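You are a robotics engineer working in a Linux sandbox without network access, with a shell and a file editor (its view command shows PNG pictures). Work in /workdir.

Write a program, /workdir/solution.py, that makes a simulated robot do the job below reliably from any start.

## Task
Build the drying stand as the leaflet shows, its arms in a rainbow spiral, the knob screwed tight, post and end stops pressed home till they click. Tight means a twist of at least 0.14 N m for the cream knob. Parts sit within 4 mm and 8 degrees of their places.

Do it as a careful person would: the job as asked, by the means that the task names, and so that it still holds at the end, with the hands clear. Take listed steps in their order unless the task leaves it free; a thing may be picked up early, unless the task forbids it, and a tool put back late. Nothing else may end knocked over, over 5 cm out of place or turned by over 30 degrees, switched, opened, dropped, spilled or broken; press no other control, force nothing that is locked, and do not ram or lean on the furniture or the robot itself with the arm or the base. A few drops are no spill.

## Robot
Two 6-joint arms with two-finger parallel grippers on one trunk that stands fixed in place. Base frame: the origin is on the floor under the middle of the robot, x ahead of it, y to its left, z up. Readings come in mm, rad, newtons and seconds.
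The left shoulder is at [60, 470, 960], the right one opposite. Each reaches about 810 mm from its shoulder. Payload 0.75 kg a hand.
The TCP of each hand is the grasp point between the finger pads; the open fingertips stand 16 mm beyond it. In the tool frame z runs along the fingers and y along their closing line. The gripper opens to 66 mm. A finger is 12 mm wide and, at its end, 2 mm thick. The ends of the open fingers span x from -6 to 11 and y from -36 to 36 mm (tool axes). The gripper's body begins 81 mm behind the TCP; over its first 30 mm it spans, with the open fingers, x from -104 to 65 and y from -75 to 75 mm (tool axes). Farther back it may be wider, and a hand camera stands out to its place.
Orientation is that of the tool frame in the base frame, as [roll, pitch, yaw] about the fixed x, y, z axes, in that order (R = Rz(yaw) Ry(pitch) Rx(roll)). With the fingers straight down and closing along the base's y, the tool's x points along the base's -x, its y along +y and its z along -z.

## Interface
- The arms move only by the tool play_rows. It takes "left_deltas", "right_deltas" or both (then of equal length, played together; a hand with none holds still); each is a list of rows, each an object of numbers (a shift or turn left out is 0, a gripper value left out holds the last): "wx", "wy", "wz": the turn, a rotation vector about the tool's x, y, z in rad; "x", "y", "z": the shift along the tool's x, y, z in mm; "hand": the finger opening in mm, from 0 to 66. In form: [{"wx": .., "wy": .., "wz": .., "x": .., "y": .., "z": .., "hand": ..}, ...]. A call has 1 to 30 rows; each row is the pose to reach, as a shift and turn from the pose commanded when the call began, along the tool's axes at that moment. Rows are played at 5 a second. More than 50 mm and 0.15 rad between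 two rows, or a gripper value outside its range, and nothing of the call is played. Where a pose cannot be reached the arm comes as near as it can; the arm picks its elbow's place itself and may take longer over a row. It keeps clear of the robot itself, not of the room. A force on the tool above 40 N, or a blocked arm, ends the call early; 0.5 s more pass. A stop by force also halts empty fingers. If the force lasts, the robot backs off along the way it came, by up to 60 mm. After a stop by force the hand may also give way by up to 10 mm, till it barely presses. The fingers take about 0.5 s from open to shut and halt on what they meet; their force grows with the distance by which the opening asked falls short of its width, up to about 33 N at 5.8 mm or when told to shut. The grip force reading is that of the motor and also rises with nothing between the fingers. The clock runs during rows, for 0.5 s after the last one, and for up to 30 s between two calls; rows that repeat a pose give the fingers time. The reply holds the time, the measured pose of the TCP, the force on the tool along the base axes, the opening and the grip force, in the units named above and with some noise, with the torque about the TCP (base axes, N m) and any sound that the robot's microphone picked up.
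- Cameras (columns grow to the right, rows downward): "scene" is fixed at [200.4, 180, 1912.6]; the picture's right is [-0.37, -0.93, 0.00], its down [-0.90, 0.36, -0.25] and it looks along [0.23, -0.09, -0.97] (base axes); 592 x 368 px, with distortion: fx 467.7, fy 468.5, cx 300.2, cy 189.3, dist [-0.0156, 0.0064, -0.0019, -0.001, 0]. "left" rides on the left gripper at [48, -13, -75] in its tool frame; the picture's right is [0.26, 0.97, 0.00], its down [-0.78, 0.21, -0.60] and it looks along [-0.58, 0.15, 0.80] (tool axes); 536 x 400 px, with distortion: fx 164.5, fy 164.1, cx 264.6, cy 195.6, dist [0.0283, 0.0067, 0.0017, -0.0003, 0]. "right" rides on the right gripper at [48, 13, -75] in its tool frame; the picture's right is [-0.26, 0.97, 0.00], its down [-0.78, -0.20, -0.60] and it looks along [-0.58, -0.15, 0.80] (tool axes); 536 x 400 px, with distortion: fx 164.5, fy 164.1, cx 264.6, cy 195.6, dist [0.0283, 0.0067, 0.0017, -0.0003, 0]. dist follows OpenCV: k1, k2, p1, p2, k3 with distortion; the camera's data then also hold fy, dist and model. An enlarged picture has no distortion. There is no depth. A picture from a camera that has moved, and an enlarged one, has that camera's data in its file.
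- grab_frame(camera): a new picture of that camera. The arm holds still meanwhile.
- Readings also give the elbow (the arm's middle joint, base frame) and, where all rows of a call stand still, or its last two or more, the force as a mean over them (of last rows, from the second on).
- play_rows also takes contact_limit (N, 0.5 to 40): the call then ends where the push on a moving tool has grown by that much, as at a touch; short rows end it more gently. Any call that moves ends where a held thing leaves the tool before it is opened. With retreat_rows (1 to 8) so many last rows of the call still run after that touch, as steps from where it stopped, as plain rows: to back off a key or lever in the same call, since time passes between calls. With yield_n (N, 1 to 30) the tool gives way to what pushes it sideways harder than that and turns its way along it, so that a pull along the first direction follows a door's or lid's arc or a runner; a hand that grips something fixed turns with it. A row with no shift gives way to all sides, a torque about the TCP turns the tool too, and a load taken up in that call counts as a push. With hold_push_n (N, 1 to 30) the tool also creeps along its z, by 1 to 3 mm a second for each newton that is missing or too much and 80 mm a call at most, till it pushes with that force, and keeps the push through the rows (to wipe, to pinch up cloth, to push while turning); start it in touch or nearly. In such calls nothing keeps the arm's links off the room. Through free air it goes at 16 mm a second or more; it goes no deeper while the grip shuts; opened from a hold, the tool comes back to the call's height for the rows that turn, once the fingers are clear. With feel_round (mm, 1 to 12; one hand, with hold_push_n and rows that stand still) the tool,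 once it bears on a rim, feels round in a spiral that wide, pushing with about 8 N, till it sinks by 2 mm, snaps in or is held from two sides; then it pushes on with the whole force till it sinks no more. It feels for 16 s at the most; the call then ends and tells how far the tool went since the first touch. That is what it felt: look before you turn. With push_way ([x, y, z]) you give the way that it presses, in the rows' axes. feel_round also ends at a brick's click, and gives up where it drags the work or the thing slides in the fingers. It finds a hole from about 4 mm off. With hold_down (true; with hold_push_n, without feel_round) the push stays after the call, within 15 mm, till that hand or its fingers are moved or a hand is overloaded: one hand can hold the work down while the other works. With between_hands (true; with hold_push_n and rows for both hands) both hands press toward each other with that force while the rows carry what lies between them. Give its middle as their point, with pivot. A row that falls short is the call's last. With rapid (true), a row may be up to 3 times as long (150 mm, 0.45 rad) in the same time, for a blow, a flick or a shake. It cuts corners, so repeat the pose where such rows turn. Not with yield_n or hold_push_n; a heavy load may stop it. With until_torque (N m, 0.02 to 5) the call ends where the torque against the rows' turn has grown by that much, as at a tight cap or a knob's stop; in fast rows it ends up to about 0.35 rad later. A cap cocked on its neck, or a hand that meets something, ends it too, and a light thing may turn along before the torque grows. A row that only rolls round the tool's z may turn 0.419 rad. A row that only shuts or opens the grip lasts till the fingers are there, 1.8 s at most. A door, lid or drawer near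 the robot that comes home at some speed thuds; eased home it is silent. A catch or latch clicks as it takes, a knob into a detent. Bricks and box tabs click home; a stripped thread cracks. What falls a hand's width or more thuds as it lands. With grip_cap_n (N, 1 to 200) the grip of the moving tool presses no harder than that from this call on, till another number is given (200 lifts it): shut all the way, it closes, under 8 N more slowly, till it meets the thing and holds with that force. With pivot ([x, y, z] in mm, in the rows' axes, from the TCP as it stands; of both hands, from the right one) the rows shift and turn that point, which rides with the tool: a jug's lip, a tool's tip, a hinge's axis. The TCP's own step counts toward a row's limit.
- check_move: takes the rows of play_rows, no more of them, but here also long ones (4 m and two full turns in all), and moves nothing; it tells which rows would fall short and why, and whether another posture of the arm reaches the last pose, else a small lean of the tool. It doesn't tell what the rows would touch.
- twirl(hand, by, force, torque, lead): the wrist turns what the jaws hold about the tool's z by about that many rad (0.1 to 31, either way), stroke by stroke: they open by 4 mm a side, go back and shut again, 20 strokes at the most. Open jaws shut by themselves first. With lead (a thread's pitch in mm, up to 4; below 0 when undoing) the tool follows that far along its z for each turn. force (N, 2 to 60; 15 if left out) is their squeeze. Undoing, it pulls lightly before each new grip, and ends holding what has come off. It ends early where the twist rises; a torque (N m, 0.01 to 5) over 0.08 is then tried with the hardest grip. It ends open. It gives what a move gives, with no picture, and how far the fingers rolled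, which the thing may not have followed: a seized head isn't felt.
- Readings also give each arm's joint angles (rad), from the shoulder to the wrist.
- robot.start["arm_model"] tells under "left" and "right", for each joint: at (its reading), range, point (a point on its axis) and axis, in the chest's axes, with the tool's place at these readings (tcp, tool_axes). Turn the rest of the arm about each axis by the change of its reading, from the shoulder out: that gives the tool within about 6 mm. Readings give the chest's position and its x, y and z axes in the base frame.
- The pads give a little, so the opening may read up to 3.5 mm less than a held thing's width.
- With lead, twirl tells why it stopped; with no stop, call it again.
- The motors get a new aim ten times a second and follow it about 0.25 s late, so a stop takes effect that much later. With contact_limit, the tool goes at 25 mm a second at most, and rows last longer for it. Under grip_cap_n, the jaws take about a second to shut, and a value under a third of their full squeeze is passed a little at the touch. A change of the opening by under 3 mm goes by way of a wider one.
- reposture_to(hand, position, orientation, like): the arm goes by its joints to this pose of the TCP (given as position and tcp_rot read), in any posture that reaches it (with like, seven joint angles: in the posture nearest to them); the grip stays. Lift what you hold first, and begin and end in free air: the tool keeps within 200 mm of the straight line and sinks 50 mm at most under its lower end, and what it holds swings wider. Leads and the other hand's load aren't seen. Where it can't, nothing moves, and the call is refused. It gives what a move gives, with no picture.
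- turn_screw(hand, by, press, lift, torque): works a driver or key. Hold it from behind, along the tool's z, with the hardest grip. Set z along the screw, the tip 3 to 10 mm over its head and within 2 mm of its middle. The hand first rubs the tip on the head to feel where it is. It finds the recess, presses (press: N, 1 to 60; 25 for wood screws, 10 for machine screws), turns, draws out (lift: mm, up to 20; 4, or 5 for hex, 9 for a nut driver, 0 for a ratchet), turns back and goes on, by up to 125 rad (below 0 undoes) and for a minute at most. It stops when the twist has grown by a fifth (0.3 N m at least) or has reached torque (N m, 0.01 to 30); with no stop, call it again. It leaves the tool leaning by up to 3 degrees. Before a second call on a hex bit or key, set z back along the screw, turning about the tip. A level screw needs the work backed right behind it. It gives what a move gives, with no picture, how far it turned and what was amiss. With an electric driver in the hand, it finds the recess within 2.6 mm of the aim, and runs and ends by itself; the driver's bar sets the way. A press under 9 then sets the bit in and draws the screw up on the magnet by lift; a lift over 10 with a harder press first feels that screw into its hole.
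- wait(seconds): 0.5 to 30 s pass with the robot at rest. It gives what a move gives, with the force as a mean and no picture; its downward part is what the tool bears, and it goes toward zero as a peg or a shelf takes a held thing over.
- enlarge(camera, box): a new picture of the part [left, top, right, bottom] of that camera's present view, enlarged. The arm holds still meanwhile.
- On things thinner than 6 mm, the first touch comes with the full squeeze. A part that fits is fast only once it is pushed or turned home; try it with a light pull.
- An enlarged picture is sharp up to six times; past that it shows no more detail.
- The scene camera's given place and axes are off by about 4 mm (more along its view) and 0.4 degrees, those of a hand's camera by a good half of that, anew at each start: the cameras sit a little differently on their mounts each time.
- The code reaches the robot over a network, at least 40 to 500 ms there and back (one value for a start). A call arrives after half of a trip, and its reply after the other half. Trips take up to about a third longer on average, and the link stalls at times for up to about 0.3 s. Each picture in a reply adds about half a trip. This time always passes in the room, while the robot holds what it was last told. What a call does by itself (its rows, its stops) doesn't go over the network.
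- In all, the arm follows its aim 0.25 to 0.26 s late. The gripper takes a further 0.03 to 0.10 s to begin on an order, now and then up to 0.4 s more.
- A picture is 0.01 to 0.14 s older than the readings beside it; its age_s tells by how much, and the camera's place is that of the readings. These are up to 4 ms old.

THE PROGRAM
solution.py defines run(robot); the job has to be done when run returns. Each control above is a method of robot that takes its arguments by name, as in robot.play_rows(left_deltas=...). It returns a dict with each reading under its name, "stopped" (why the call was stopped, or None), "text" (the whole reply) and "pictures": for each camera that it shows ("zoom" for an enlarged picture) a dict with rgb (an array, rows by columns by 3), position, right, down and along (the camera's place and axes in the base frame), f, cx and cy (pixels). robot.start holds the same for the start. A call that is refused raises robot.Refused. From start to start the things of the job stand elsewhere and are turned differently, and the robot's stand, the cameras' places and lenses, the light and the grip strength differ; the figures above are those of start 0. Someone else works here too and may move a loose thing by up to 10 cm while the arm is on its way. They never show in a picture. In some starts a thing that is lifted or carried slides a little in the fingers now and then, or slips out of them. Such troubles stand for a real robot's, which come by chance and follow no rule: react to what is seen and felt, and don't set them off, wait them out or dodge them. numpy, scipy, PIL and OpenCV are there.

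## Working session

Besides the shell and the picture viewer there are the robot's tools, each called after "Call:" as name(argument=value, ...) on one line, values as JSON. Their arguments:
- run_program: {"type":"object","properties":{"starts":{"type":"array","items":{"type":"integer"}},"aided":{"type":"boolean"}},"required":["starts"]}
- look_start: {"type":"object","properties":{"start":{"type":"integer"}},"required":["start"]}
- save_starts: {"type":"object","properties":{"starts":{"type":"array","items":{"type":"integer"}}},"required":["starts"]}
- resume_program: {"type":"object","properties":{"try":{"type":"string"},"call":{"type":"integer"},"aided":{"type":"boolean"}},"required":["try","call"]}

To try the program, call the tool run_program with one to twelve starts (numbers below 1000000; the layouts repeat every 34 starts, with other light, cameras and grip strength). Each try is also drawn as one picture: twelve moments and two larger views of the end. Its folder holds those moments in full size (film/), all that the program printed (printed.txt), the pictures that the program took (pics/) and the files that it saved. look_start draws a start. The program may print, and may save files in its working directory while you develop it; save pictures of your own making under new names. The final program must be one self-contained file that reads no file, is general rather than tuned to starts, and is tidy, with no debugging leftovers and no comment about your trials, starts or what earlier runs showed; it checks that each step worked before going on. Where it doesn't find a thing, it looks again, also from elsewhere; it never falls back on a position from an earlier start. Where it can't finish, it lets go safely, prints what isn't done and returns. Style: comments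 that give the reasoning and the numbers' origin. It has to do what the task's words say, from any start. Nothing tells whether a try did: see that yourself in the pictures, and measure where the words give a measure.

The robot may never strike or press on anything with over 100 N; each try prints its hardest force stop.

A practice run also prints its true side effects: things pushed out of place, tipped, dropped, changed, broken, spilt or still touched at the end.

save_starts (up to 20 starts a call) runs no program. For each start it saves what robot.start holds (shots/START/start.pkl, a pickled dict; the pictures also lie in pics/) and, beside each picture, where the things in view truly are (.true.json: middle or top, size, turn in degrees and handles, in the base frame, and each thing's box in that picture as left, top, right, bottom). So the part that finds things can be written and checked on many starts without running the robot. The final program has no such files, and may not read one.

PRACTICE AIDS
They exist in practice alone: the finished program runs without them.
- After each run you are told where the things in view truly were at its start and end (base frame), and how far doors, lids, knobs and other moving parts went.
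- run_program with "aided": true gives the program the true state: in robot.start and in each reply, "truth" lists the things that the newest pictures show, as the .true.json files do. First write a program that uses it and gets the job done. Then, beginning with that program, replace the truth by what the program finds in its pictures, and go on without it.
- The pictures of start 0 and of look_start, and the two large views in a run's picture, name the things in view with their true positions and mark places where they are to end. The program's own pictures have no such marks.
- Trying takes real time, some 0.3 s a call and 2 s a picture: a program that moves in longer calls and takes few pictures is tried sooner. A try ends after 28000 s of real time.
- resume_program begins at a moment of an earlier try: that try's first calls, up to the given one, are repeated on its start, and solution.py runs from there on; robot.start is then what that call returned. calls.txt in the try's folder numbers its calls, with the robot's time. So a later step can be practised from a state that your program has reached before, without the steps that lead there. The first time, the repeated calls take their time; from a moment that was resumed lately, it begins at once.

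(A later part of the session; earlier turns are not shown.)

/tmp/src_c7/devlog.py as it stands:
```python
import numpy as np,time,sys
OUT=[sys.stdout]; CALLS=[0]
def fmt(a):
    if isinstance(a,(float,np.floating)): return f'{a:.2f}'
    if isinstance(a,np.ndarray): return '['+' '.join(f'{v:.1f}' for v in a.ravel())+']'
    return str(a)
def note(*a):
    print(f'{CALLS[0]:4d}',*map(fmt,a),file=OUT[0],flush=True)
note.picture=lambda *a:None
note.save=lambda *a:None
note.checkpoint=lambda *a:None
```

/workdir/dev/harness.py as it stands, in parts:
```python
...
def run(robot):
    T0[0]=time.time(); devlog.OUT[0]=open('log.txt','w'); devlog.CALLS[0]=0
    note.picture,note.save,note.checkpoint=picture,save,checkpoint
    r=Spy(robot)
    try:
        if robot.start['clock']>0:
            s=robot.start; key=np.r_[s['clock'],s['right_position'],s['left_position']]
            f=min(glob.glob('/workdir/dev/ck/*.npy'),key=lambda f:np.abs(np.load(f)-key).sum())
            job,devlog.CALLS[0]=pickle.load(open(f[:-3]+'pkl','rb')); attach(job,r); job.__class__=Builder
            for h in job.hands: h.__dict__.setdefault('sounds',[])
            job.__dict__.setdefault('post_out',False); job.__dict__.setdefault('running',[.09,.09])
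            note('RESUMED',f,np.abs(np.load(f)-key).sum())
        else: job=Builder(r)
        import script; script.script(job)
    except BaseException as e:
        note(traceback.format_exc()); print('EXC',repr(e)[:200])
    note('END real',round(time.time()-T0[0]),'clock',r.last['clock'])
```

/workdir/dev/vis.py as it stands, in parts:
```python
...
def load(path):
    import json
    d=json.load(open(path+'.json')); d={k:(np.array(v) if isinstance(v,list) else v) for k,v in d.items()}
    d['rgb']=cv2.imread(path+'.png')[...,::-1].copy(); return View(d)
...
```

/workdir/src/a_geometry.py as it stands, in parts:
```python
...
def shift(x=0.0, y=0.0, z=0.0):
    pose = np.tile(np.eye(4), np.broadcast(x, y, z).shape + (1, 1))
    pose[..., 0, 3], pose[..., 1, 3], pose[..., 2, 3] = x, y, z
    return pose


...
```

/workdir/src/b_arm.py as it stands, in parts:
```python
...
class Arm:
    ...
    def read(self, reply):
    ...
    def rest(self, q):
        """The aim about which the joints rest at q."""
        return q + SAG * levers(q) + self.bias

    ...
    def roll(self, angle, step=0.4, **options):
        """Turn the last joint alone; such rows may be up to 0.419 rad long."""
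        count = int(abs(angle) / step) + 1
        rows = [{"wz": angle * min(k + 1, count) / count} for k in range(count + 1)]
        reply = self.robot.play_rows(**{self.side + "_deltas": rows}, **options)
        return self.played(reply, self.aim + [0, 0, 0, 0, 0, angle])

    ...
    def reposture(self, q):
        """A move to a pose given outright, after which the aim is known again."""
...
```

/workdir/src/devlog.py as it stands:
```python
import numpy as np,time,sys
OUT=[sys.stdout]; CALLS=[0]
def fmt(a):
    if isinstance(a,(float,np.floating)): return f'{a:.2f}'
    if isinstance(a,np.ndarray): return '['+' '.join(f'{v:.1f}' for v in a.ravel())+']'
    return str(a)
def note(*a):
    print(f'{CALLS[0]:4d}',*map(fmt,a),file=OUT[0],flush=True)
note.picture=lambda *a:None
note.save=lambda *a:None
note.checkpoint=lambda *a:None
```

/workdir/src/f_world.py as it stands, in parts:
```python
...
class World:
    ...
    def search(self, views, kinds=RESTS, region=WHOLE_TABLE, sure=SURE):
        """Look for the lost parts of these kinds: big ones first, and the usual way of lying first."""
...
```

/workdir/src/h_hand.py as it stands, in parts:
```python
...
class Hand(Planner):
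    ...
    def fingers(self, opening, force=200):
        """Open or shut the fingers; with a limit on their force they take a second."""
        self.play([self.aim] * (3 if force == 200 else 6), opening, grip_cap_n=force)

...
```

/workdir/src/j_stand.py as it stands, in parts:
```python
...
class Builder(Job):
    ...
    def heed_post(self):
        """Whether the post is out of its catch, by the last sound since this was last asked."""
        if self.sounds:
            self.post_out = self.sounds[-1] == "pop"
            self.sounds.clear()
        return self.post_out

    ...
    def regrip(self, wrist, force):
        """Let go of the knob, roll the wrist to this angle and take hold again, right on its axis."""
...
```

```bash
cd /workdir; ./kl 053 | cut -c1-100 | sed -n '1,75p'; echo ....; ./kl 054 | grep -v -E "hold|base|look|enter" | cut -c1-100 | tail -40
```

```text
 614 RESUMED /workdir/dev/ck/029_start0_614.npy 0.40
 622   knob 0.79 [-1.5 0.5 6.9 0.08
 631   stroke 0.15 [0.2 0.3 4.8 31.00 [
 636   knob 0.86 [-1.6 0.3 5.8 0.04
 641   stroke 0.05 [0.6 -1.3 -0.1 31.00 [
 646   knob 0.79 [-1.7 0.3 4.6 0.08
 654   stroke 0.11 [0.8 0.6 2.5 31.30 [
 659   knob 0.85 [-1.7 0.4 3.7 0.08
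 664   stroke 0.09 [1.3 -1.5 3.3 31.70 [
 669   knob 0.79 [-1.9 0.3 2.5 0.09
 679   stroke 0.07 [0.7 -1.0 1.0 31.30 [
 684   knob 0.85 [-2.1 -0.1 1.6 0.06
 693   stroke 0.08 [1.0 0.2 5.1 31.00 [
 698   knob 0.83 [-1.8 0.0 0.7 0.08
 703   stroke 0.11 [3.0 -0.1 1.7 31.00 [
 708   knob 0.86 [-2.0 -0.2 -0.6 0.10
 713 REPLY play_rows stopped in row 15 (right hand): the torque grew by the amount asked; the comman
 722    slip 9.00 2.20 0.07 [-2.4 0.3 0.2 31.70 [466.3 -512.3 972.4
 724 REPLY play_rows None ['heard: pop'
 724   stroke 0.23 [-3.4 0.4 -0.2 31.00 ['pop'
 729   knob 0.81 [-1.6 -1.6 -1.8 0.03
 735 REPLY play_rows None ['heard: snap'
 736    reseat [-0.8 0.2 8.0 ['snap'
 741   knob 0.84 [-2.3 -0.7 -1.4 0.06
 748 REPLY play_rows stopped in row 2 (right hand): the torque grew by the amount asked; the command
 757    slip 9.00 -2.50 0.11 [-0.1 0.1 -1.4 31.30 [467.1 -510.5 973.8
 766    slip 11.00 -2.35 0.08 [-0.8 -0.5 -1.2 31.70 [467.5 -510.7 973.9
 775    slip 13.00 -2.19 0.07 [0.3 -0.6 -0.0 31.00 [467.5 -510.7 973.8
 777 REPLY play_rows stopped in row 2 (right hand): the torque grew by the amount asked; the command
 778 REPLY play_rows None ['heard: snap'
 786    slip 13.00 -1.93 0.03 [1.6 -0.1 1.6 31.00 [467.8 -510.7 973.8
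 788 REPLY play_rows stopped in row 2 (right hand): the torque grew by the amount asked; the command
 797    slip 13.00 -1.71 -0.00 [-1.5 0.1 -1.2 31.00 [468.0 -510.9 973.9
 802   knob 0.76 [-1.7 -1.4 -1.8 0.04
 807 REPLY play_rows None ['heard: snap'
 808    reseat [-1.3 0.1 8.9 ['snap'
 813   knob 0.80 [-2.4 -1.0 -1.8 0.07
 823 REPLY play_rows stopped in row 2 (right hand): the torque grew by the amount asked; the command
 824 REPLY play_rows None ['heard: snap'
 825 REPLY play_rows None ['heard: pop'
 832    slip 13.00 -2.51 0.01 [0.7 -0.3 -1.4 31.00 [467.1 -511.0 975.7
 837   knob 0.75 [-2.1 -1.3 -1.7 0.06
 843 REPLY play_rows None ['heard: snap'
 844    reseat [1.8 -0.3 10.0 ['snap'
 849   knob 0.78 [-2.5 -0.9 -1.7 0.04
 856 REPLY play_rows stopped in row 2 (right hand): the torque grew by the amount asked; the command
 857 REPLY play_rows None ['heard: snap'
 858 REPLY play_rows None ['heard: pop'
 865    slip 13.00 -2.53 -0.01 [-1.4 -0.2 -1.7 31.00 [466.2 -510.0 973.6
 870   knob 0.77 [-1.3 -1.5 -1.8 0.04
 878 REPLY play_rows None ['heard: snap'
 879    reseat [1.5 0.1 8.9 ['snap'
 884   knob 0.80 [-2.6 -1.0 -1.7 0.05
 893 REPLY play_rows stopped in row 2 (right hand): the torque grew by the amount asked; the command
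 894 REPLY play_rows None ['heard: snap'
 895 REPLY play_rows None ['heard: pop'
 902    slip 13.00 -2.51 -0.00 [-1.9 0.1 0.1 31.00 [468.2 -510.9 975.1
 907   knob 0.74 [-1.3 -1.5 -1.8 0.05
 912 REPLY play_rows None ['heard: snap'
 913    reseat [1.3 0.1 7.6 ['snap'
 918   knob 0.76 [-2.4 -0.8 -1.5 0.06
 924 REPLY play_rows stopped in row 3 (right hand): the torque grew by the amount asked; the command
 926 REPLY play_rows None ['heard: snap'
 933    slip 13.00 -2.38 0.10 [1.6 -0.0 -0.3 31.30 [465.6 -508.8 972.6
 942    slip 15.00 -2.24 0.12 [-0.9 0.3 -2.1 31.30 [465.4 -507.8 972.7
 951    slip 17.00 -2.08 0.13 [0.6 0.7 -0.9 31.00 [465.7 -506.8 972.8
 953 REPLY play_rows None ['heard: pop'
 960    slip 19.00 -1.94 0.19 [-1.5 0.7 -3.2 30.60 [465.8 -506.5 973.0
 965   knob 0.81 [-1.7 -1.9 -1.9 0.03
 973 REPLY play_rows None ['heard: snap'
 974    reseat [-4.1 0.2 9.1 ['snap'
 979   knob 0.84 [-2.2 -0.7 -1.6 0.09
 989 REPLY play_rows stopped in row 2 (right hand): the torque grew by the amount asked; the command
 990 REPLY play_rows None ['heard: snap'
 991 REPLY play_rows None ['heard: pop'
....
 614 RESUMED /workdir/dev/ck/029_start0_614.npy 0.40
 620   knob 0.79 [-1.5 0.3 7.0
 625   stroke 0.09 [4.4 -1.4 7.9 31.00 [
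 628   knob 0.81 [-1.7 0.3 5.9
 633   stroke 0.11 [0.8 0.3 3.8 31.00 [
 636   knob 0.81 [-1.7 0.3 4.9
 639   stroke 0.05 [-0.6 0.5 3.2 31.30 [
 642   knob 0.84 [-1.8 0.3 3.6
 645   stroke 0.10 [-0.6 0.9 3.4 31.70 [
 648   knob 0.78 [-1.8 0.6 2.3
 654   stroke 0.07 [0.7 -0.3 1.1 31.00 [
 657   knob 0.83 [-1.6 0.2 1.4
 660   stroke 0.09 [-0.8 -0.1 0.9 31.00 [
 663   knob 0.78 [-1.9 -0.1 0.3
 669   stroke 0.09 [0.3 0.1 3.2 31.00 [
 672   knob 0.86 [-1.9 0.4 -0.6
 679 CHECKPOINT near clock 1051.50 real 228
 681 REPLY stopped in row 13 (right hand): the torque grew by the amount asked
 681   stall 1.96 -0.19 [-1.1 -0.6 -0.1
 683   ready 1.95 -0.04 [1.3 1.3 7.2
 684 REPLY stopped in row 4 (right hand): the torque grew by the amount asked
 684   slow True 1.99 -0.23 [0.0 -0.5 -0.6 [466.8 -513.2 971.4
 687 CHECKPOINT screwed clock 1066.40 real 277
 691   knob 0.82 [-1.5 -1.2 -1.8
 701 undo 1.47 -0.18 [1.2 1.0 13.2
 702 undo 1.44 -0.18 [1.2 1.2 14.1
 703 undo 1.40 -0.17 [-1.9 0.6 11.6
 704 undo 1.35 -0.16 [2.2 1.6 14.7
 705 undo 1.31 -0.11 [-1.0 0.4 12.0
 706 undo 1.27 -0.10 [-0.9 1.5 11.9
 707 undo 1.23 -0.13 [-2.6 1.1 12.6
 708 undo 1.19 -0.09 [1.0 2.3 13.3
 708 END real 325 clock 1089.20
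```

```bash
cd /workdir; python3 - <<'E'
s=open('dev/harness.py').read()
s=s.replace("""f=min(glob.glob('/workdir/dev/ck/*.npy'),key=lambda f:np.abs(np.load(f)-key).sum())""",
"""n=os.getcwd().split('_')[-1]; import script
            f=max((f for f in glob.glob(f'/workdir/dev/ck/{script.FROM}_{n}_*.npy') if np.load(f)[0]<key[0]+.6),key=lambda f:np.load(f)[0])""")
s=s.replace("""            for h in job.hands: h.__dict__.setdefault('sounds',[])
            job.__dict__.setdefault('post_out',False); job.__dict__.setdefault('running',[.09,.09])
""","")
open('dev/harness.py','w').write(s)
E
cat > dev/kn2.py <<'E'
from harness import *
def fixup(job):
    R=job.right; k=job.parts['knob']; R.load=None; k.state='fitted'; k.pose=job.site@PLACES['knob']; k.pose=shift(-1.5,0,-1)@k.pose
    R.read(job.robot.start); R.reposture(R.rest(R.q)); job.sounds.clear(); job.post_out=False
def tr(job):
    job.robot.grab_frame(camera='scene'); t=job.robot.truth or []
    note('TRUTH',*[f"{x['name'].split()[-1] if 'arm' not in x['name'] else x['name'][:3]}:{x['yaw']:.0f}/{x['centre'][2]:.0f}" for x in t if re.search('knob|post|foot|collar|purple|red',x['name'])])
def step(job,a):
    R=job.right; R.roll(a); s=list(job.sounds); job.heed_post()
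    note('ST',f'{R.q[5]:.2f}:{R.moment[2]*100:.0f}/{R.force[2]:.0f}'+''.join('<'+x+'>' for x in s)); return R.moment[2]
def push(job,F):
    R=job.right; R.push(F); s=list(job.sounds); job.heed_post(); note('ST',f'PUSH{F}:{R.moment[2]*100:.0f}/{R.force[2]:.0f}'+''.join('<'+x+'>' for x in s))
E
cat > dev/script.py <<'E'
from kn2 import *
FROM='058'
def script(job):
    LIMIT[0]=800; R=job.right
    fixup(job); job.regrip(-2.7,200); tr(job); push(job,4); M=0
    while R.q[5]<2.7 and not (job.post_out and M>.3) and M<.5:
        was=job.post_out; M=step(job,.05 if M>.15 else .12)
        if job.post_out!=was: tr(job)
    tr(job)
    for F in (10,16,22):
        if job.post_out: push(job,F)
    while job.post_out and R.q[5]>-2.7: step(job,-.1)
    tr(job); step(job,-.3); push(job,14); M=0
    while R.q[5]<2.7 and not job.post_out and M<.4: M=step(job,.05)
    tr(job)
    for F in (10,6,2,0): push(job,F)
    R.fingers(52); note('ST',job.sounds); tr(job)
E
cat > ks <<'E'
#!/bin/bash
grep -E "^ *[0-9]+ (ST|TRUTH|END)|Error" /workdir/runs/$1/log.txt | sed -E 's/^ *[0-9]+ ST //; s/^ *[0-9]+ TRUTH(.*)/|\1|/' | tr '\n' ' ' | sed 's/|/\n/g'; echo
E
chmod +x ks; sed -n '680,683p' runs/058_start10/calls.txt; sed -n '675,678p' runs/058_start4/calls.txt
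```

```text
680 1207.7 s play_rows
681 1211.5 s play_rows
682 1211.8 s enlarge
683 1213.2 s play_rows
675 1065.9 s play_rows
676 1069.5 s play_rows
677 1069.7 s enlarge
678 1070.8 s play_rows
```

Call:
resume_program(try="058_start10", call=681, aided=true)

```text
start 10: the program ran to its end; ended at 1245 s after 31 calls; force stops 0; side effects: none; picture: runs/059_start10/film.png
truly, at the start (base frame, mm): cream stand foot middle [476.0, 69.0, 756.0], turned -59.0 degrees; white drip dish middle [480.0, 464.0, 745.0], turned -106.0 degrees; white sleeve middle [583.0, 427.0, 766.0], turned -124.0 degrees; red stand arm middle [345.0, -180.0, 747.0], turned -90.0 degrees; orange stand arm middle [280.0, 360.0, 747.0], turned 90.0 degrees; yellow stand arm middle [410.0, -180.0, 747.0], turned -90.0 degrees; green stand arm middle [430.0, 277.0, 747.0], turned 126.0 degrees; blue stand arm middle [280.0, -180.0, 747.0], turned -90.0 degrees; purple stand arm middle [337.0, 369.0, 747.0], turned -87.0 degrees; steel collar middle [375.0, -349.0, 738.0], turned -141.0 degrees; steel post middle [280.0, 83.0, 755.0], turned 176.0 degrees; white end stop middle [485.0, -110.0, 746.0], turned -90.0 degrees; white end stop middle [485.0, -160.0, 746.0], turned -90.0 degrees; white end stop middle [485.0, -210.0, 746.0], turned -90.0 degrees; white end stop middle [545.0, -110.0, 746.0], turned -90.0 degrees; white end stop middle [545.0, -160.0, 746.0], turned -90.0 degrees
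truly, at the end (base frame, mm): cream stand foot middle [469.0, -532.0, 750.0], turned -46.0 degrees; white drip dish middle [470.0, -532.0, 779.0], turned 132.0 degrees; white sleeve middle [470.0, -532.0, 803.0], turned 145.0 degrees; red stand arm middle [483.0, -479.0, 844.0], turned 76.0 degrees; orange stand arm middle [429.0, -495.0, 862.0], turned 137.0 degrees; yellow stand arm middle [417.0, -549.0, 879.0], turned -162.0 degrees; green stand arm middle [458.0, -586.0, 897.0], turned -101.0 degrees; blue stand arm middle [511.0, -568.0, 914.0], turned -41.0 degrees; purple stand arm middle [522.0, -513.0, 932.0], turned 20.0 degrees; steel collar middle [469.0, -532.0, 946.0], turned -155.0 degrees; white end stop middle [485.0, -110.0, 746.0], turned -90.0 degrees; white end stop middle [485.0, -160.0, 746.0], turned -90.0 degrees; white end stop middle [485.0, -210.0, 746.0], turned -90.0 degrees; white end stop middle [545.0, -110.0, 746.0], turned -90.0 degrees; white end stop middle [545.0, -160.0, 746.0], turned -90.0 degrees; white end stop middle [587.0, -268.0, 746.0], turned -149.0 degrees
```

```bash
cd /workdir; ./ks 059_start10
```

```text
 foot:-46/750 red:74/844 pur:14/932 collar:-161/946 post:74/853
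 PUSH4:6/4 -2.59:21/5<pop> 
 foot:-46/750 red:70/844 pur:8/933 collar:-166/946 post:68/853
 -2.55:39/4 
 foot:-46/750 red:69/844 pur:7/933 collar:-167/946 post:67/853
 PUSH10:34/9 PUSH16:38/16 PUSH22:26/23 -2.63:-10/23 -2.72:-9/21 
 foot:-46/750 red:71/844 pur:15/933 collar:-159/946 post:76/853
 -3.01:-37/21 PUSH14:-26/14 
 foot:-46/750 red:76/844 pur:21/933 collar:-153/946 post:81/853
 PUSH10:-26/13 PUSH6:-21/5 PUSH2:-21/6 PUSH0:-25/-0 [] 
 foot:-46/750 red:76/844 pur:20/932 collar:-155/946 post:78/853
  624 END real 94 clock 1244.50 
```

```bash
cd /workdir; ls; wc -l src/*.py; cat dev/script.py; cat dev/harness.py
```

```text
dev
kk
kl
ks
mont.py
pics
runs
shots
solution.py
src
start0
    80 src/a_geometry.py
   185 src/b_arm.py
   208 src/c_shapes.py
   161 src/d_views.py
    11 src/devlog.py
   158 src/e_finding.py
   221 src/f_world.py
   218 src/g_planning.py
   244 src/h_hand.py
   282 src/i_job.py
   431 src/j_stand.py
  2199 total
from kn2 import *
FROM='058'
def script(job):
    LIMIT[0]=800; R=job.right
    fixup(job); job.regrip(-2.7,200); tr(job); push(job,4); M=0
    while R.q[5]<2.7 and not (job.post_out and M>.3) and M<.5:
        was=job.post_out; M=step(job,.05 if M>.15 else .12)
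        if job.post_out!=was: tr(job)
    tr(job)
    for F in (10,16,22):
        if job.post_out: push(job,F)
    while job.post_out and R.q[5]>-2.7: step(job,-.1)
    tr(job); step(job,-.3); push(job,14); M=0
    while R.q[5]<2.7 and not job.post_out and M<.4: M=step(job,.05)
    tr(job)
    for F in (10,6,2,0): push(job,F)
    R.fingers(52); note('ST',job.sounds); tr(job)
import os,sys,pickle,glob,time,traceback,re
os.environ.setdefault('OMP_NUM_THREADS','1')
import devlog
from devlog import note
from j_stand import *
from tools import draw
class Spy:
    def __init__(s,r): s.r=r; s.start=r.start; s.Refused=r.Refused; s.last=r.start; s.truth=None; s.full=False
    def __getattr__(s,n):
        f=getattr(s.r,n)
        def g(**k):
            devlog.CALLS[0]+=1
            if time.time()-T0[0]>LIMIT[0]: raise KeyboardInterrupt('dev time limit')
            try: rep=f(**k)
            except s.r.Refused as e: note('REFUSED',n,e); raise
            if 'clock' in rep: s.last=rep
            if rep.get('truth'): s.truth=rep['truth']
            t=rep.get('text','')
            extra=[l for l in t.split('\n') if re.search('sound|heard|click|thud|crack|microphone',l,re.I)]
            if s.full: note('TEXT',t)
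            elif rep.get('stopped') or extra: note('REPLY',(rep.get('stopped') or '').split(';')[0],*extra)
            return rep
        return g
def attach(job,r):
    job.robot=r
    for h in job.hands: h.robot=r
def checkpoint(job,label):
    r=job.robot; rep=r.wait(seconds=.5); attach(job,None)
    key=np.r_[rep['clock'],rep['right_position'],rep['left_position']]
    name=f"/workdir/dev/ck/{os.path.basename(os.getcwd())}_{devlog.CALLS[0]}"
    np.save(name+'.npy',key); pickle.dump((job,devlog.CALLS[0]),open(name+'.pkl','wb')); attach(job,r)
    note('CHECKPOINT',label,'clock',rep['clock'],'real',round(time.time()-T0[0]))
T0=[0]; LIMIT=[3000]
def picture(view,items,label):
    os.makedirs('ov',exist_ok=True)
    cv2.imwrite(f'ov/{devlog.CALLS[0]:04d}.jpg',draw(view,items,mask=False,text=f'{devlog.CALLS[0]} {label}'),[cv2.IMWRITE_JPEG_QUALITY,92])
    pickle.dump((view.arm.side,view.arm.errors,view.arm.mount,{k:v for k,v in view.__dict__.items() if k in('size','focal','centre','distortion','q')},view.arm.opening,cv2.imencode('.png',view.rgb)[1],[([k for k,v in SHAPES.items() if v is s][0],p) for s,p in items]),open(f'ov/{devlog.CALLS[0]:04d}.pkl','wb'))
def save(label,views):
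    pickle.dump([(v.arm.side,v.arm.errors,v.arm.mount,{k:x for k,x in v.__dict__.items() if k in('size','focal','centre','distortion','q')},v.arm.opening,cv2.imencode('.png',v.rgb)[1],[]) for v in views],open(f'{label}_{devlog.CALLS[0]}.pkl','wb'))
def run(robot):
    T0[0]=time.time(); devlog.OUT[0]=open('log.txt','w'); devlog.CALLS[0]=0
    note.picture,note.save,note.checkpoint=picture,save,checkpoint
    r=Spy(robot)
    try:
        if robot.start['clock']>0:
            s=robot.start; key=np.r_[s['clock'],s['right_position'],s['left_position']]
            n=os.getcwd().split('_')[-1]; import script
            f=max((f for f in glob.glob(f'/workdir/dev/ck/{script.FROM}_{n}_*.npy') if np.load(f)[0]<key[0]+.6),key=lambda f:np.load(f)[0])
            job,devlog.CALLS[0]=pickle.load(open(f[:-3]+'pkl','rb')); attach(job,r); job.__class__=Builder
            note('RESUMED',f,np.abs(np.load(f)-key).sum())
        else: job=Builder(r)
        import script; script.script(job)
    except BaseException as e:
        note(traceback.format_exc()); print('EXC',repr(e)[:200])
    note('END real',round(time.time()-T0[0]),'clock',r.last['clock'])
```

```bash
cd /workdir; cat src/j_stand.py
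```

```text
from i_job import *

# ------------------------------------------------------- building the stand
SPIKE_SHAPES = {"foot": SHAPES["socket"], "post": SHAPES["stud"], "arm": SHAPES["peg"]}
# How far off a part may be and still be led in by the chamfers (mm).
CAPTURE = {"post": 1.5, "dish": 4, "sleeve": 4, "arm": 4, "collar": 1.5, "knob": 1.5, "stop": 1.3}
WRIST_END = 2.7  # rad either way, of the 3.05 that the last joint has
# A twist of 0.14 N m is asked for; the rest allows for the readings' noise. Much more would pull the
# post out of its catch. The fingers slip round the knob at 0.02 N m for each newton of their force.
TIGHT, LIGHT_GRIP, FIRM_GRIP = 0.18, 8, 22
# Tool poses in a stop's frame with one finger on the stop and one under its arm's pad. Pointing
# down by 25 degrees, the fingers press along the line between the two rims that they touch.
PITCHES = np.arange(10, 40, 5) * DEG
PINCHES = np.array([turn(2, bearing) @ shift(z=1) @ pointing(0, np.pi / 2 - pitch, roll) @ shift(z=-7)
                    for bearing in np.arange(0, 360, 15) * DEG for roll in (-np.pi / 2, np.pi / 2) for pitch in PITCHES])
PINCH_OPENING = 62


class Builder(Job):
    def __init__(self, robot):
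        super().__init__(robot)
        self.post_out = True  # whether the post is out of its catch
        self.stand_astray = False  # whether it may have been shifted since it was last seen
        self.clicked = set()  # the stops that are home
        self.running = []  # torques felt while the knob runs freely: the wrist's own friction

    def aim(self, part):
        """Bring the held part over its seat, looking at both. Returns the seat.

        The readings are off by 2 mm up here, differently in each posture. So the spike is measured
        anew, in two pictures from the posture in which the part will be put on."""
        hand, base = self.right, self.base_of(part)
        goals, rise = self.seats(part)
        plan = hand.plan(part, goals, rise)
        if not plan:
            raise Trouble(f"the {part.name} can't be brought to its seat as it is held")
        seat, entry, spike = plan[2], rise - HOVER, base.pose @ SPIKES[base.kind]
        others, views, motion = self.world.others(base, around=spike[:3, 3]), [], FLAT
        if base.kind == "arm":  # it has some play round the post
            starts = base.pose @ turn(2, np.array([0, -3, 3, -6, 6, -9, 9]) * DEG) @ inv(base.pose)
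        else:
            starts = spiral(7, 1)
        for q in self.lookouts(seat @ shift(z=entry) @ inv(hand.grip), spike):
            hand.travel(q)
            hand.check_hold()
            views.append(hand.picture(ball((motion @ spike)[:3, 3], 14 if views else 26)))
            views[-1].screens.append((part.shape, hand.grip))
            if len(views) == 1:
                motion, share, last = best_of(views, [(base.shape, base.pose)], starts, spike, [4, 4, 1, 0.003, 0.003, 0.03],
                                              [3, 3, 0.5, 0, 0, 0.01], others)
            else:
                motion, share, last = best_of(views, [(SPIKE_SHAPES[base.kind], base.pose)], [motion], spike,
                                              [3, 3, 3, 1e-4, 1e-4, 0.02 if part.kind == "post" else 1e-4],
                                              [1, 1, 1, 0, 0, 0], others)
            off = (motion @ spike - spike)[:3, 3]
            note("  base", share, last, off, untwist(motion)[3:] / DEG)  # dev
            note.picture(views[-1], [(base.shape, motion @ base.pose)], "base")  # dev
            if last < SEEN - 0.05:
                self.stand_astray = True
                raise Trouble(f"the seat of the {part.name} is not where it was")
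        return shift(*off) @ seat

    def lookouts(self, tool, spike):
        """Readings for two pictures of the spike, a little above this tool pose; the nearer comes last."""
        hand, chosen = self.right, []
        offsets = np.array([(aside * np.cos(a), aside * np.sin(a), up) for up in range(12, 70, 7) for aside in (0, 12, 25, 40, 55, 80)
                            for a in np.arange(0, 360, 30 if aside else 360) * DEG])
        costs = 1.5 * np.hypot(*offsets[:, :2].T) + offsets[:, 2]
        rim = carry(spike @ AROUND[::3], [7, 0, 0])[:, 0]
        for _ in range(2):
            for offset in offsets[np.argsort(costs)]:
                pose = shift(*offset) @ tool
                q = hand.solve(pose)
                if (np.isfinite(q).all() and hand.sees(pose, rim)
                        and hand.room(q, hand.opening, self.world.others(), hand.outline())[0] > 3):
                    break
            else:
                raise Trouble("the seat can't be seen")
            note("  lookout", offset)  # dev
            chosen.insert(0, q)
            # The other picture is to be taken some 40 mm across the line of sight from this one.
            sight = (pose @ hand.lens() - spike)[:3, 3]
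            across = np.linalg.norm(np.cross(offsets - offset, sight), axis=1) / np.linalg.norm(sight)
            costs = costs + 6 * np.maximum(40 - across, 0)
        return chosen

    def miss(self, seat):
        """How far the held part's origin is from the seat's."""
        return (self.right.tool() @ self.right.grip - seat)[:3, 3]

    def enter(self, part, seat, entry):
        """Thread the part in: down in small steps as long as it is in line, else back into line."""
        hand, mouth = self.right, self.right.grip[:3, 3]
        slack = CAPTURE[part.kind] / 2
        if np.hypot(*self.miss(seat)[:2]) > 4:
            hand.glide(seat @ shift(z=entry + 14) @ inv(hand.grip))
        hand.glide(seat @ shift(z=entry + 3.5) @ inv(hand.grip), 5)
        for _ in range(30):
            miss = self.miss(seat @ shift(z=entry))
            note("   enter", miss, hand.overreach(mouth), hand.force)  # dev
            resting = hand.overreach(mouth)[2] < (-2 if part.kind == "knob" else -4)
            # The knob's thread begins 2.5 mm into its hole.
            if miss[2] < (-4.5 if part.kind == "stop" else -3.5) or part.kind == "knob" and resting and miss[2] < -1.2:
                return
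            if hand.overreach(mouth)[2] < -4:
                break
            down = 2.5 if np.hypot(*miss[:2]) < slack or miss[2] < -1.5 else np.clip(miss[2] - 2, 0, 2)
            hand.nudge(-np.r_[np.clip(miss[:2], -3, 3), down], mouth)
        raise Trouble(f"the {part.name} doesn't go in")

    def lower(self, part, seat):
        """Slide the part down to its seat, going along with what guides it. Where it sticks, the
        hexagons may be out of line, and it is turned to and fro."""
        hand, swings = self.right, [5 * DEG, -5 * DEG, 10 * DEG, -10 * DEG]
        swing = 0
        for way in (12, 14, 30, *[40] * 8):
            miss = self.miss(seat)
            goal = max(miss[2] - way, -3)
            hand.glide(shift(*miss[:2] / 2, goal) @ seat @ turn(2, swing) @ inv(hand.grip), 5, free=False, contact_limit=18)
            note("   lower", self.miss(seat), hand.overreach(hand.grip[:3, 3]), hand.force)  # dev
            if self.miss(seat)[2] < 3.5:
                return
            swing = 0
            if self.miss(seat)[2] > goal + 6:
                if not swings:
                    break
                swing = swings.pop(0)
        raise Trouble(f"the {part.name} sticks on its way down")

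    def press_post(self):
        for force in (8, 12, 16, 20, 25):
            if self.heed_post():
                self.right.push(force)
                note("   press", self.right.tool()[:3, 3], self.right.force)  # dev
        if self.heed_post():
            raise Trouble("the post doesn't click")

    def check_peg(self, stop, seat):
        """The arm gives way so easily that only a picture tells whether its peg is in the stop."""
        hand, arm = self.right, self.base_of(stop)
        held = hand.tool() @ hand.grip
        view = hand.picture(ball(seat[:3, 3], 18))
        view.screens.append((stop.shape, hand.grip))
        pad = shift(*held[:3, 3]) @ turn(2, heading(arm.pose)) @ shift(-ARM_LENGTH, 0, -PAD_HEIGHT)
        motion, share, _ = best_of([view], [(SHAPES["peg"], pad)], shift(z=np.array([-4, -7, -9.5, -1.5])), shift(*held[:3, 3]),
                                   [0.5, 0.5, 2, 1e-3, 1e-3, 1e-3], [0.3, 0.3, 1, 0, 0, 0])
        gap = held[2, 3] - carry(motion, held[:3, 3])[0, 2]
        note("  gap", share, gap)  # dev
        note.picture(view, [(SHAPES["peg"], motion @ pad)], "gap")  # dev
        if share > SEEN and gap > PEG_TOP - PAD_HEIGHT - 2:
            raise Trouble(f"the {stop.name} sits on top of its peg")

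    def draw_out(self, seat, entry):
        """Lift the held part clear for another try. If it won't come, it is left where it sticks."""
        hand = self.right
        try:
            if hand.load:
                hand.glide(shift(z=max(entry + 12 - self.miss(seat)[2], 0)) @ hand.tool(), 6, free=False)
        except Trouble:
            if hand.load:
                hand.let_go("loose")

    def look_on_stand(self, part):
        """A part that got lost at the stand may be on it: in its seat, or stuck above it."""
        hand, (goals, rise) = self.right, self.seats(part)
        seat = nearest(goals, part.pose)
        if np.hypot(*(part.pose - seat)[:2, 3]) > 30:
            return
        self.ready()
        self.call(hand)
        heights = np.arange(0, rise - HOVER, 4)
        heights = heights[np.argsort(np.minimum(heights, np.abs(heights - (part.pose - seat)[2, 3]) + 1))]
        starts = shift(z=heights)
        if part.kind == "stop":
            starts = np.concatenate([shift(z=z) @ spiral(5, 2) for z in (2, 6)])
        middle = carry(seat, part.shape.middle)[0]
        views = hand.look_round(middle + UP * heights.mean(), 130 + heights.max() / 2 + part.shape.radius, 2)
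        motion, share, _ = best_of(views, [(part.shape, seat)], starts, seat, [3, 3, 3, 0.01, 0.01, 0.05],
                                   [2, 2, 2, 0.005, 0.005, 0.02], self.world.others(part, around=middle))
        note("on stand", part.name, share, untwist(inv(seat) @ motion @ seat))  # dev
        for view in views: note.picture(view, [(part.shape, motion @ seat)], "on stand")  # dev
        if share > SEEN + 0.05:
            part.pose, part.state = motion @ seat, "loose"

    def take_again(self, part):
        """Take hold of a part that is on the stand but not home. Returns its seat, if it is there."""
        goals, rise = self.seats(part)
        off = (part.pose - goals[0])[:3, 3]
        if part.state != "loose" or np.hypot(*off[:2]) > 15 or lean(part.pose) > 15 * DEG or off[2] < -5:
            return None
        seat = shift(*off[:2]) @ nearest(goals, part.pose)
        if part.kind != "post" and (off[2] < 3.5 or part.kind in ("knob", "stop")):
            part.state = "fitted"
            return seat
        plan = self.right.plan(part, [seat], 0)
        if not plan:
            raise Trouble(f"the {part.name} is stuck out of reach")
        self.right.grab(part, plan[1])
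        return seat

    def mount(self, part):
        """Get a part to its place in the stand, from wherever it is."""
        hand = self.right
        if self.stand_astray:
            self.find_stand()
        if part.state == "lost" and part.pose is not None:
            self.look_on_stand(part)
        seat = None if part.state == "lost" else self.take_again(part)
        if part.state == "fitted":
            return
        threaded, entry = seat is not None, self.seats(part)[1] - HOVER
        if not threaded:
            self.fetch(part)
            note.checkpoint(self, part.name + " held")  # dev
            seat = self.aim(part)
        self.heed_post()
        try:
            if not threaded:
                self.enter(part, seat, entry)
            if part.kind == "stop":
                self.check_peg(part, seat)
            elif part.kind != "knob":
                self.lower(part, seat)
            if part.kind == "post":
                self.press_post()
        except Trouble:
            self.draw_out(seat, entry)
            raise
        if part.kind == "knob":  # a first short stroke, so that the thread holds it
            part.pose, part.state, hand.load = hand.tool() @ hand.grip, "fitted", None
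            hand.fingers(0, LIGHT_GRIP)
            hand.push(6)
            hand.roll(min(2.0, WRIST_END - hand.q[5]))
            return self.running.append(hand.moment[2])
        hand.play([hand.rest(hand.q)])
        hand.let_go("fitted")
        if part.kind == "stop":
            self.heed_stop(part)
        part.pose = seat @ shift(z=2 * (part.kind == "stop"))
        hand.look_at(part, [])
        note("  seated", untwist(inv(seat) @ part.pose) / [1, 1, 1, DEG, DEG, DEG])  # dev
        if part.kind != "stop":
            if (part.pose - seat)[2, 3] > 3.5:
                part.state = "loose"
                raise Trouble(f"the {part.name} sits too high")
            part.pose = nearest(self.seats(part)[0], seat)

    def heed_post(self):
        """Whether the post is out of its catch, by the last sound since this was last asked."""
        if self.sounds:
            self.post_out = self.sounds[-1] == "pop"
            self.sounds.clear()
        return self.post_out

    def heed_stop(self, stop):
        """Whether the stop is home: while it is handled, the first click is its own."""
        if stop not in self.clicked and "snap" in self.sounds:
            self.sounds.remove("snap")
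            self.clicked.add(stop)
        return stop in self.clicked

    def regrip(self, wrist, force):
        """Let go of the knob, roll the wrist to this angle and take hold again, right on its axis."""
        hand, knob = self.right, self.parts["knob"]
        hand.play([np.r_[hand.rest(hand.q)[:5], hand.aim[5]]] * 3, WIDTHS["knob"] + 19, grip_cap_n=200)
        hand.roll(wrist - hand.q[5])
        view = hand.picture(ball(knob.middle, 30))
        motion, share, _ = best_of([view], [(knob.shape, knob.pose)], spiral(5, 3), shift(*knob.middle),
                                   [2, 2, 2, 0.003, 0.003, 0.01], [1.5, 1.5, 1, 0.001, 0.001, 0])
        note.picture(view, [(knob.shape, motion @ knob.pose)], "knob")  # dev
        if share < SEEN:
            knob.state, self.stand_astray = "lost", True
            raise Trouble("the knob is not on the post")
        knob.pose = shift(*(motion @ knob.pose - knob.pose)[:3, 3]) @ knob.pose
        note("  knob", share, (knob.pose - self.site @ PLACES["knob"])[:3, 3])  # dev
        tips = np.array([0.0, 0.0, 16.0])  # 9 mm over its underside, so that they stay off the collar
        hand.settle(shift(*(carry(knob.pose, 9 * UP) - carry(hand.tool(), tips))[0]) @ hand.tool(), tips, 0.7)
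        hand.fingers(0, force)

    def seat_post(self):
        """Press the post back into its catch. A tight knob keeps it from going down that far."""
        hand = self.right
        self.regrip(1.5, 200)
        for step in range(9):
            hand.push(16 + step)
            note("   reseat", hand.force, self.sounds)  # dev
            if not self.heed_post():
                break
            hand.roll(-0.4)
        self.post_out = False  # five times the force that the catch needs: with no click, it was in

    def tighten(self):
        """Turn on in steps of some 0.03 N m. Returns the twist that was reached."""
        hand, twists = self.right, [0.0] * 3
        hand.fingers(0, FIRM_GRIP)
        hand.push(12)
        for step in range(30):
            hand.roll(0.05)
            twists.append(hand.moment[2] - np.median(self.running))
            if twists[-1] > TIGHT / 2:  # one reading is good to 0.03 N m only
                hand.read(self.robot.wait(seconds=0.5))
                twists.append(hand.moment[2] - np.median(self.running))
            note("   tighten", hand.q[5], np.array(twists[-2:]) * 100, hand.force)  # dev
            reached = np.mean(twists[-4:])
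            # Where the twist stays low the knob still runs; where it stops growing, the stand turns along.
            if (reached > TIGHT or self.heed_post() or step > 8 and reached < 0.04
                    or sum(twist > TIGHT / 2 for twist in twists) > 14):
                break
        hand.play([hand.aim - [0, 0, 0, 0, 0, 0.012]] * 2)  # unwind the wrist
        return reached

    def screw(self):
        """Run the knob down with a light grip, stroke by stroke, and tighten it where it stalls. The
        fingers may slip only briefly: rubbing round a fast knob, they walk the stand over the table."""
        hand, knob, height = self.right, self.parts["knob"], np.inf
        self.mount(knob)
        stalled = knob in self.clicked
        if np.linalg.norm(carry(hand.tool(), TIP) - knob.middle) > 15:
            plan = hand.plan(knob, [knob.pose], 0)
            if not plan:
                raise Trouble("the knob is out of reach")
            self.stand_astray = True
            hand.close_in(knob, plan[1], WIDTHS["knob"] + 19)
        self.stand_astray = True
        for _ in range(24):
            if self.heed_post():
                self.seat_post()
            self.regrip(-WRIST_END, LIGHT_GRIP)
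            if stalled or knob.pose[2, 3] > height - 0.4:  # a stroke brings 1.07 mm
                twist = self.tighten()
                stalled, height = twist > 0.04, np.inf
                if twist > TIGHT:
                    hand.fingers(WIDTHS["knob"] + 19)
                    if not self.heed_post():
                        self.clicked.add(knob)
                        return hand.glide(hand.tool() @ shift(z=-40), 8)
            else:
                hand.push(7)
                stalled, height = hand.roll(WRIST_END - hand.q[5], until_torque=0.08), knob.pose[2, 3]
                note("  stroke", stalled, hand.q[5], hand.moment[2], hand.force, hand.opening, self.sounds)  # dev
                self.running += [] if stalled else [hand.moment[2]]
        raise Trouble("the knob doesn't get tight")

    def find_stand(self):
        """See where the stand is now, and how it is turned."""
        hand, foot = self.right, self.parts["foot"]
        self.call(hand)
        fitted = [p for p in self.parts.values() if p.state == "fitted"]
        top = np.r_[self.site[:2, 3], max(p.pose[2, 3] for p in fitted) - 40 * (len(fitted) > 4)]
        views = hand.look_round(top, 230, 2)
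        foot.state = "lost"
        self.world.search(views, ["foot"], [top[:2] - 200, top[:2] + 200], 0.45)
        foot.state = "fitted"
        keyed = [(p.shape, p.pose) for p in fitted if p.kind in ("arm", "post")] or [(foot.shape, self.site)]
        turns = turn(2, np.array(sorted(range(-28, 29, 4), key=abs)) * DEG)
        motion, share, _ = best_of(views, keyed, shift(*foot.pose[:2, 3]) @ turns @ shift(*-self.site[:2, 3]), self.site,
                                   [3, 3, 0.01, 1e-4, 1e-4, 0.05], [2, 2, 0, 0, 0, 0.02])
        foot.pose = self.site
        note("stand", share, (motion @ self.site - self.site)[:3, 3], heading(motion) / DEG)  # dev
        for view in views: note.picture(view, [(s, motion @ p) for s, p in keyed], "stand")  # dev
        if share < SEEN - 0.05:
            raise Trouble("the stand is not to be seen")
        for part in fitted:
            part.pose = motion @ part.pose
        if len(fitted) == 1:
            hand.read_socket(foot)
        self.site, self.stand_astray = foot.pose, False
        self.kept_free = [(Shape().block(OVERHANG, 50), foot.pose)]

    def pinch(self, stop):
        """Press a stop home between finger and thumb. Pressed from above alone, its arm would
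        lever the post out of its catch."""
        hand, things = self.right, self.world.others(stop, self.base_of(stop))
        upright = shift(*stop.pose[:3, 3])
        q = hand.solve(np.stack([upright @ PINCHES @ shift(z=-STAND_OFF), upright @ PINCHES], 1))
        costs = hand.strain(q).max(1) + np.resize(((PITCHES - 22 * DEG) / (15 * DEG)) ** 2, len(q))
        costs = costs + 0.2 * np.abs(q[:, 0] - hand.q).sum(1)
        arm = self.base_of(stop)
        bar = (Shape().block(4.1, 12.1, b=(ARM_LENGTH - 18, 0)), arm.pose)
        for k in np.nonzero(np.isfinite(costs))[0]:
            costs[k] += max(20 - hand.room(np.linspace(*q[k], 4), PINCH_OPENING, [*things, bar]).min(), 0) ** 2 / 40
        k = np.nan_to_num(costs, nan=np.inf).argmin()
        note("pinch", stop.name, costs[k], k // 12 * 15, k % 12, q[k, 1] / DEG)  # dev
        if not costs[k] < 12:
            raise Trouble(f"the fingers can't get round the {stop.name}")
        stop.pose = upright
        hand.close_in(stop, PINCHES[k], PINCH_OPENING, 1.2)
        self.heed_post()
        for force in (10, 20, 30):
            if not self.heed_stop(stop):
                hand.fingers(0, force)
                note("  pinched", hand.opening, hand.force, self.sounds)  # dev
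        hand.fingers(PINCH_OPENING)
        hand.glide(hand.tool() @ shift(z=-STAND_OFF), 8)
        if not self.heed_stop(stop):
            raise Trouble(f"the {stop.name} doesn't click")

    def fit_stop(self, stop):
        self.mount(stop)
        if stop not in self.clicked:
            self.pinch(stop)
        if self.heed_post():
            self.screw()

    def build(self):
        """Go through the leaflet's steps. Returns those that are not done."""
        self.persist(self.survey)
        for part in map(self.parts.get, PLACES):
            with contextlib.suppress(Trouble, self.robot.Refused):  # it is looked for again in its turn
                self.ready(part)
        note.checkpoint(self, "surveyed")  # dev
        self.persist(self.place_foot)
        for part in map(self.parts.get, list(PLACES)[1:]):
            note("STEP", part.name)  # dev
            if part.kind == "stop":
                self.persist(self.fit_stop, part)
            elif part.kind == "knob":
                self.persist(self.screw)
            else:
                self.persist(self.mount, part)

    def clear_off(self):
        """Set down whatever is held, and take both hands away."""
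        for step in (self.ready, self.left.park, self.right.park):
            with contextlib.suppress(Trouble):
                self.persist(step)


def nearest(goals, pose):
    """Of poses that differ by a turn, the one most like this."""
    return min(goals, key=lambda goal: np.abs(goal - pose)[:3, :3].sum())
```

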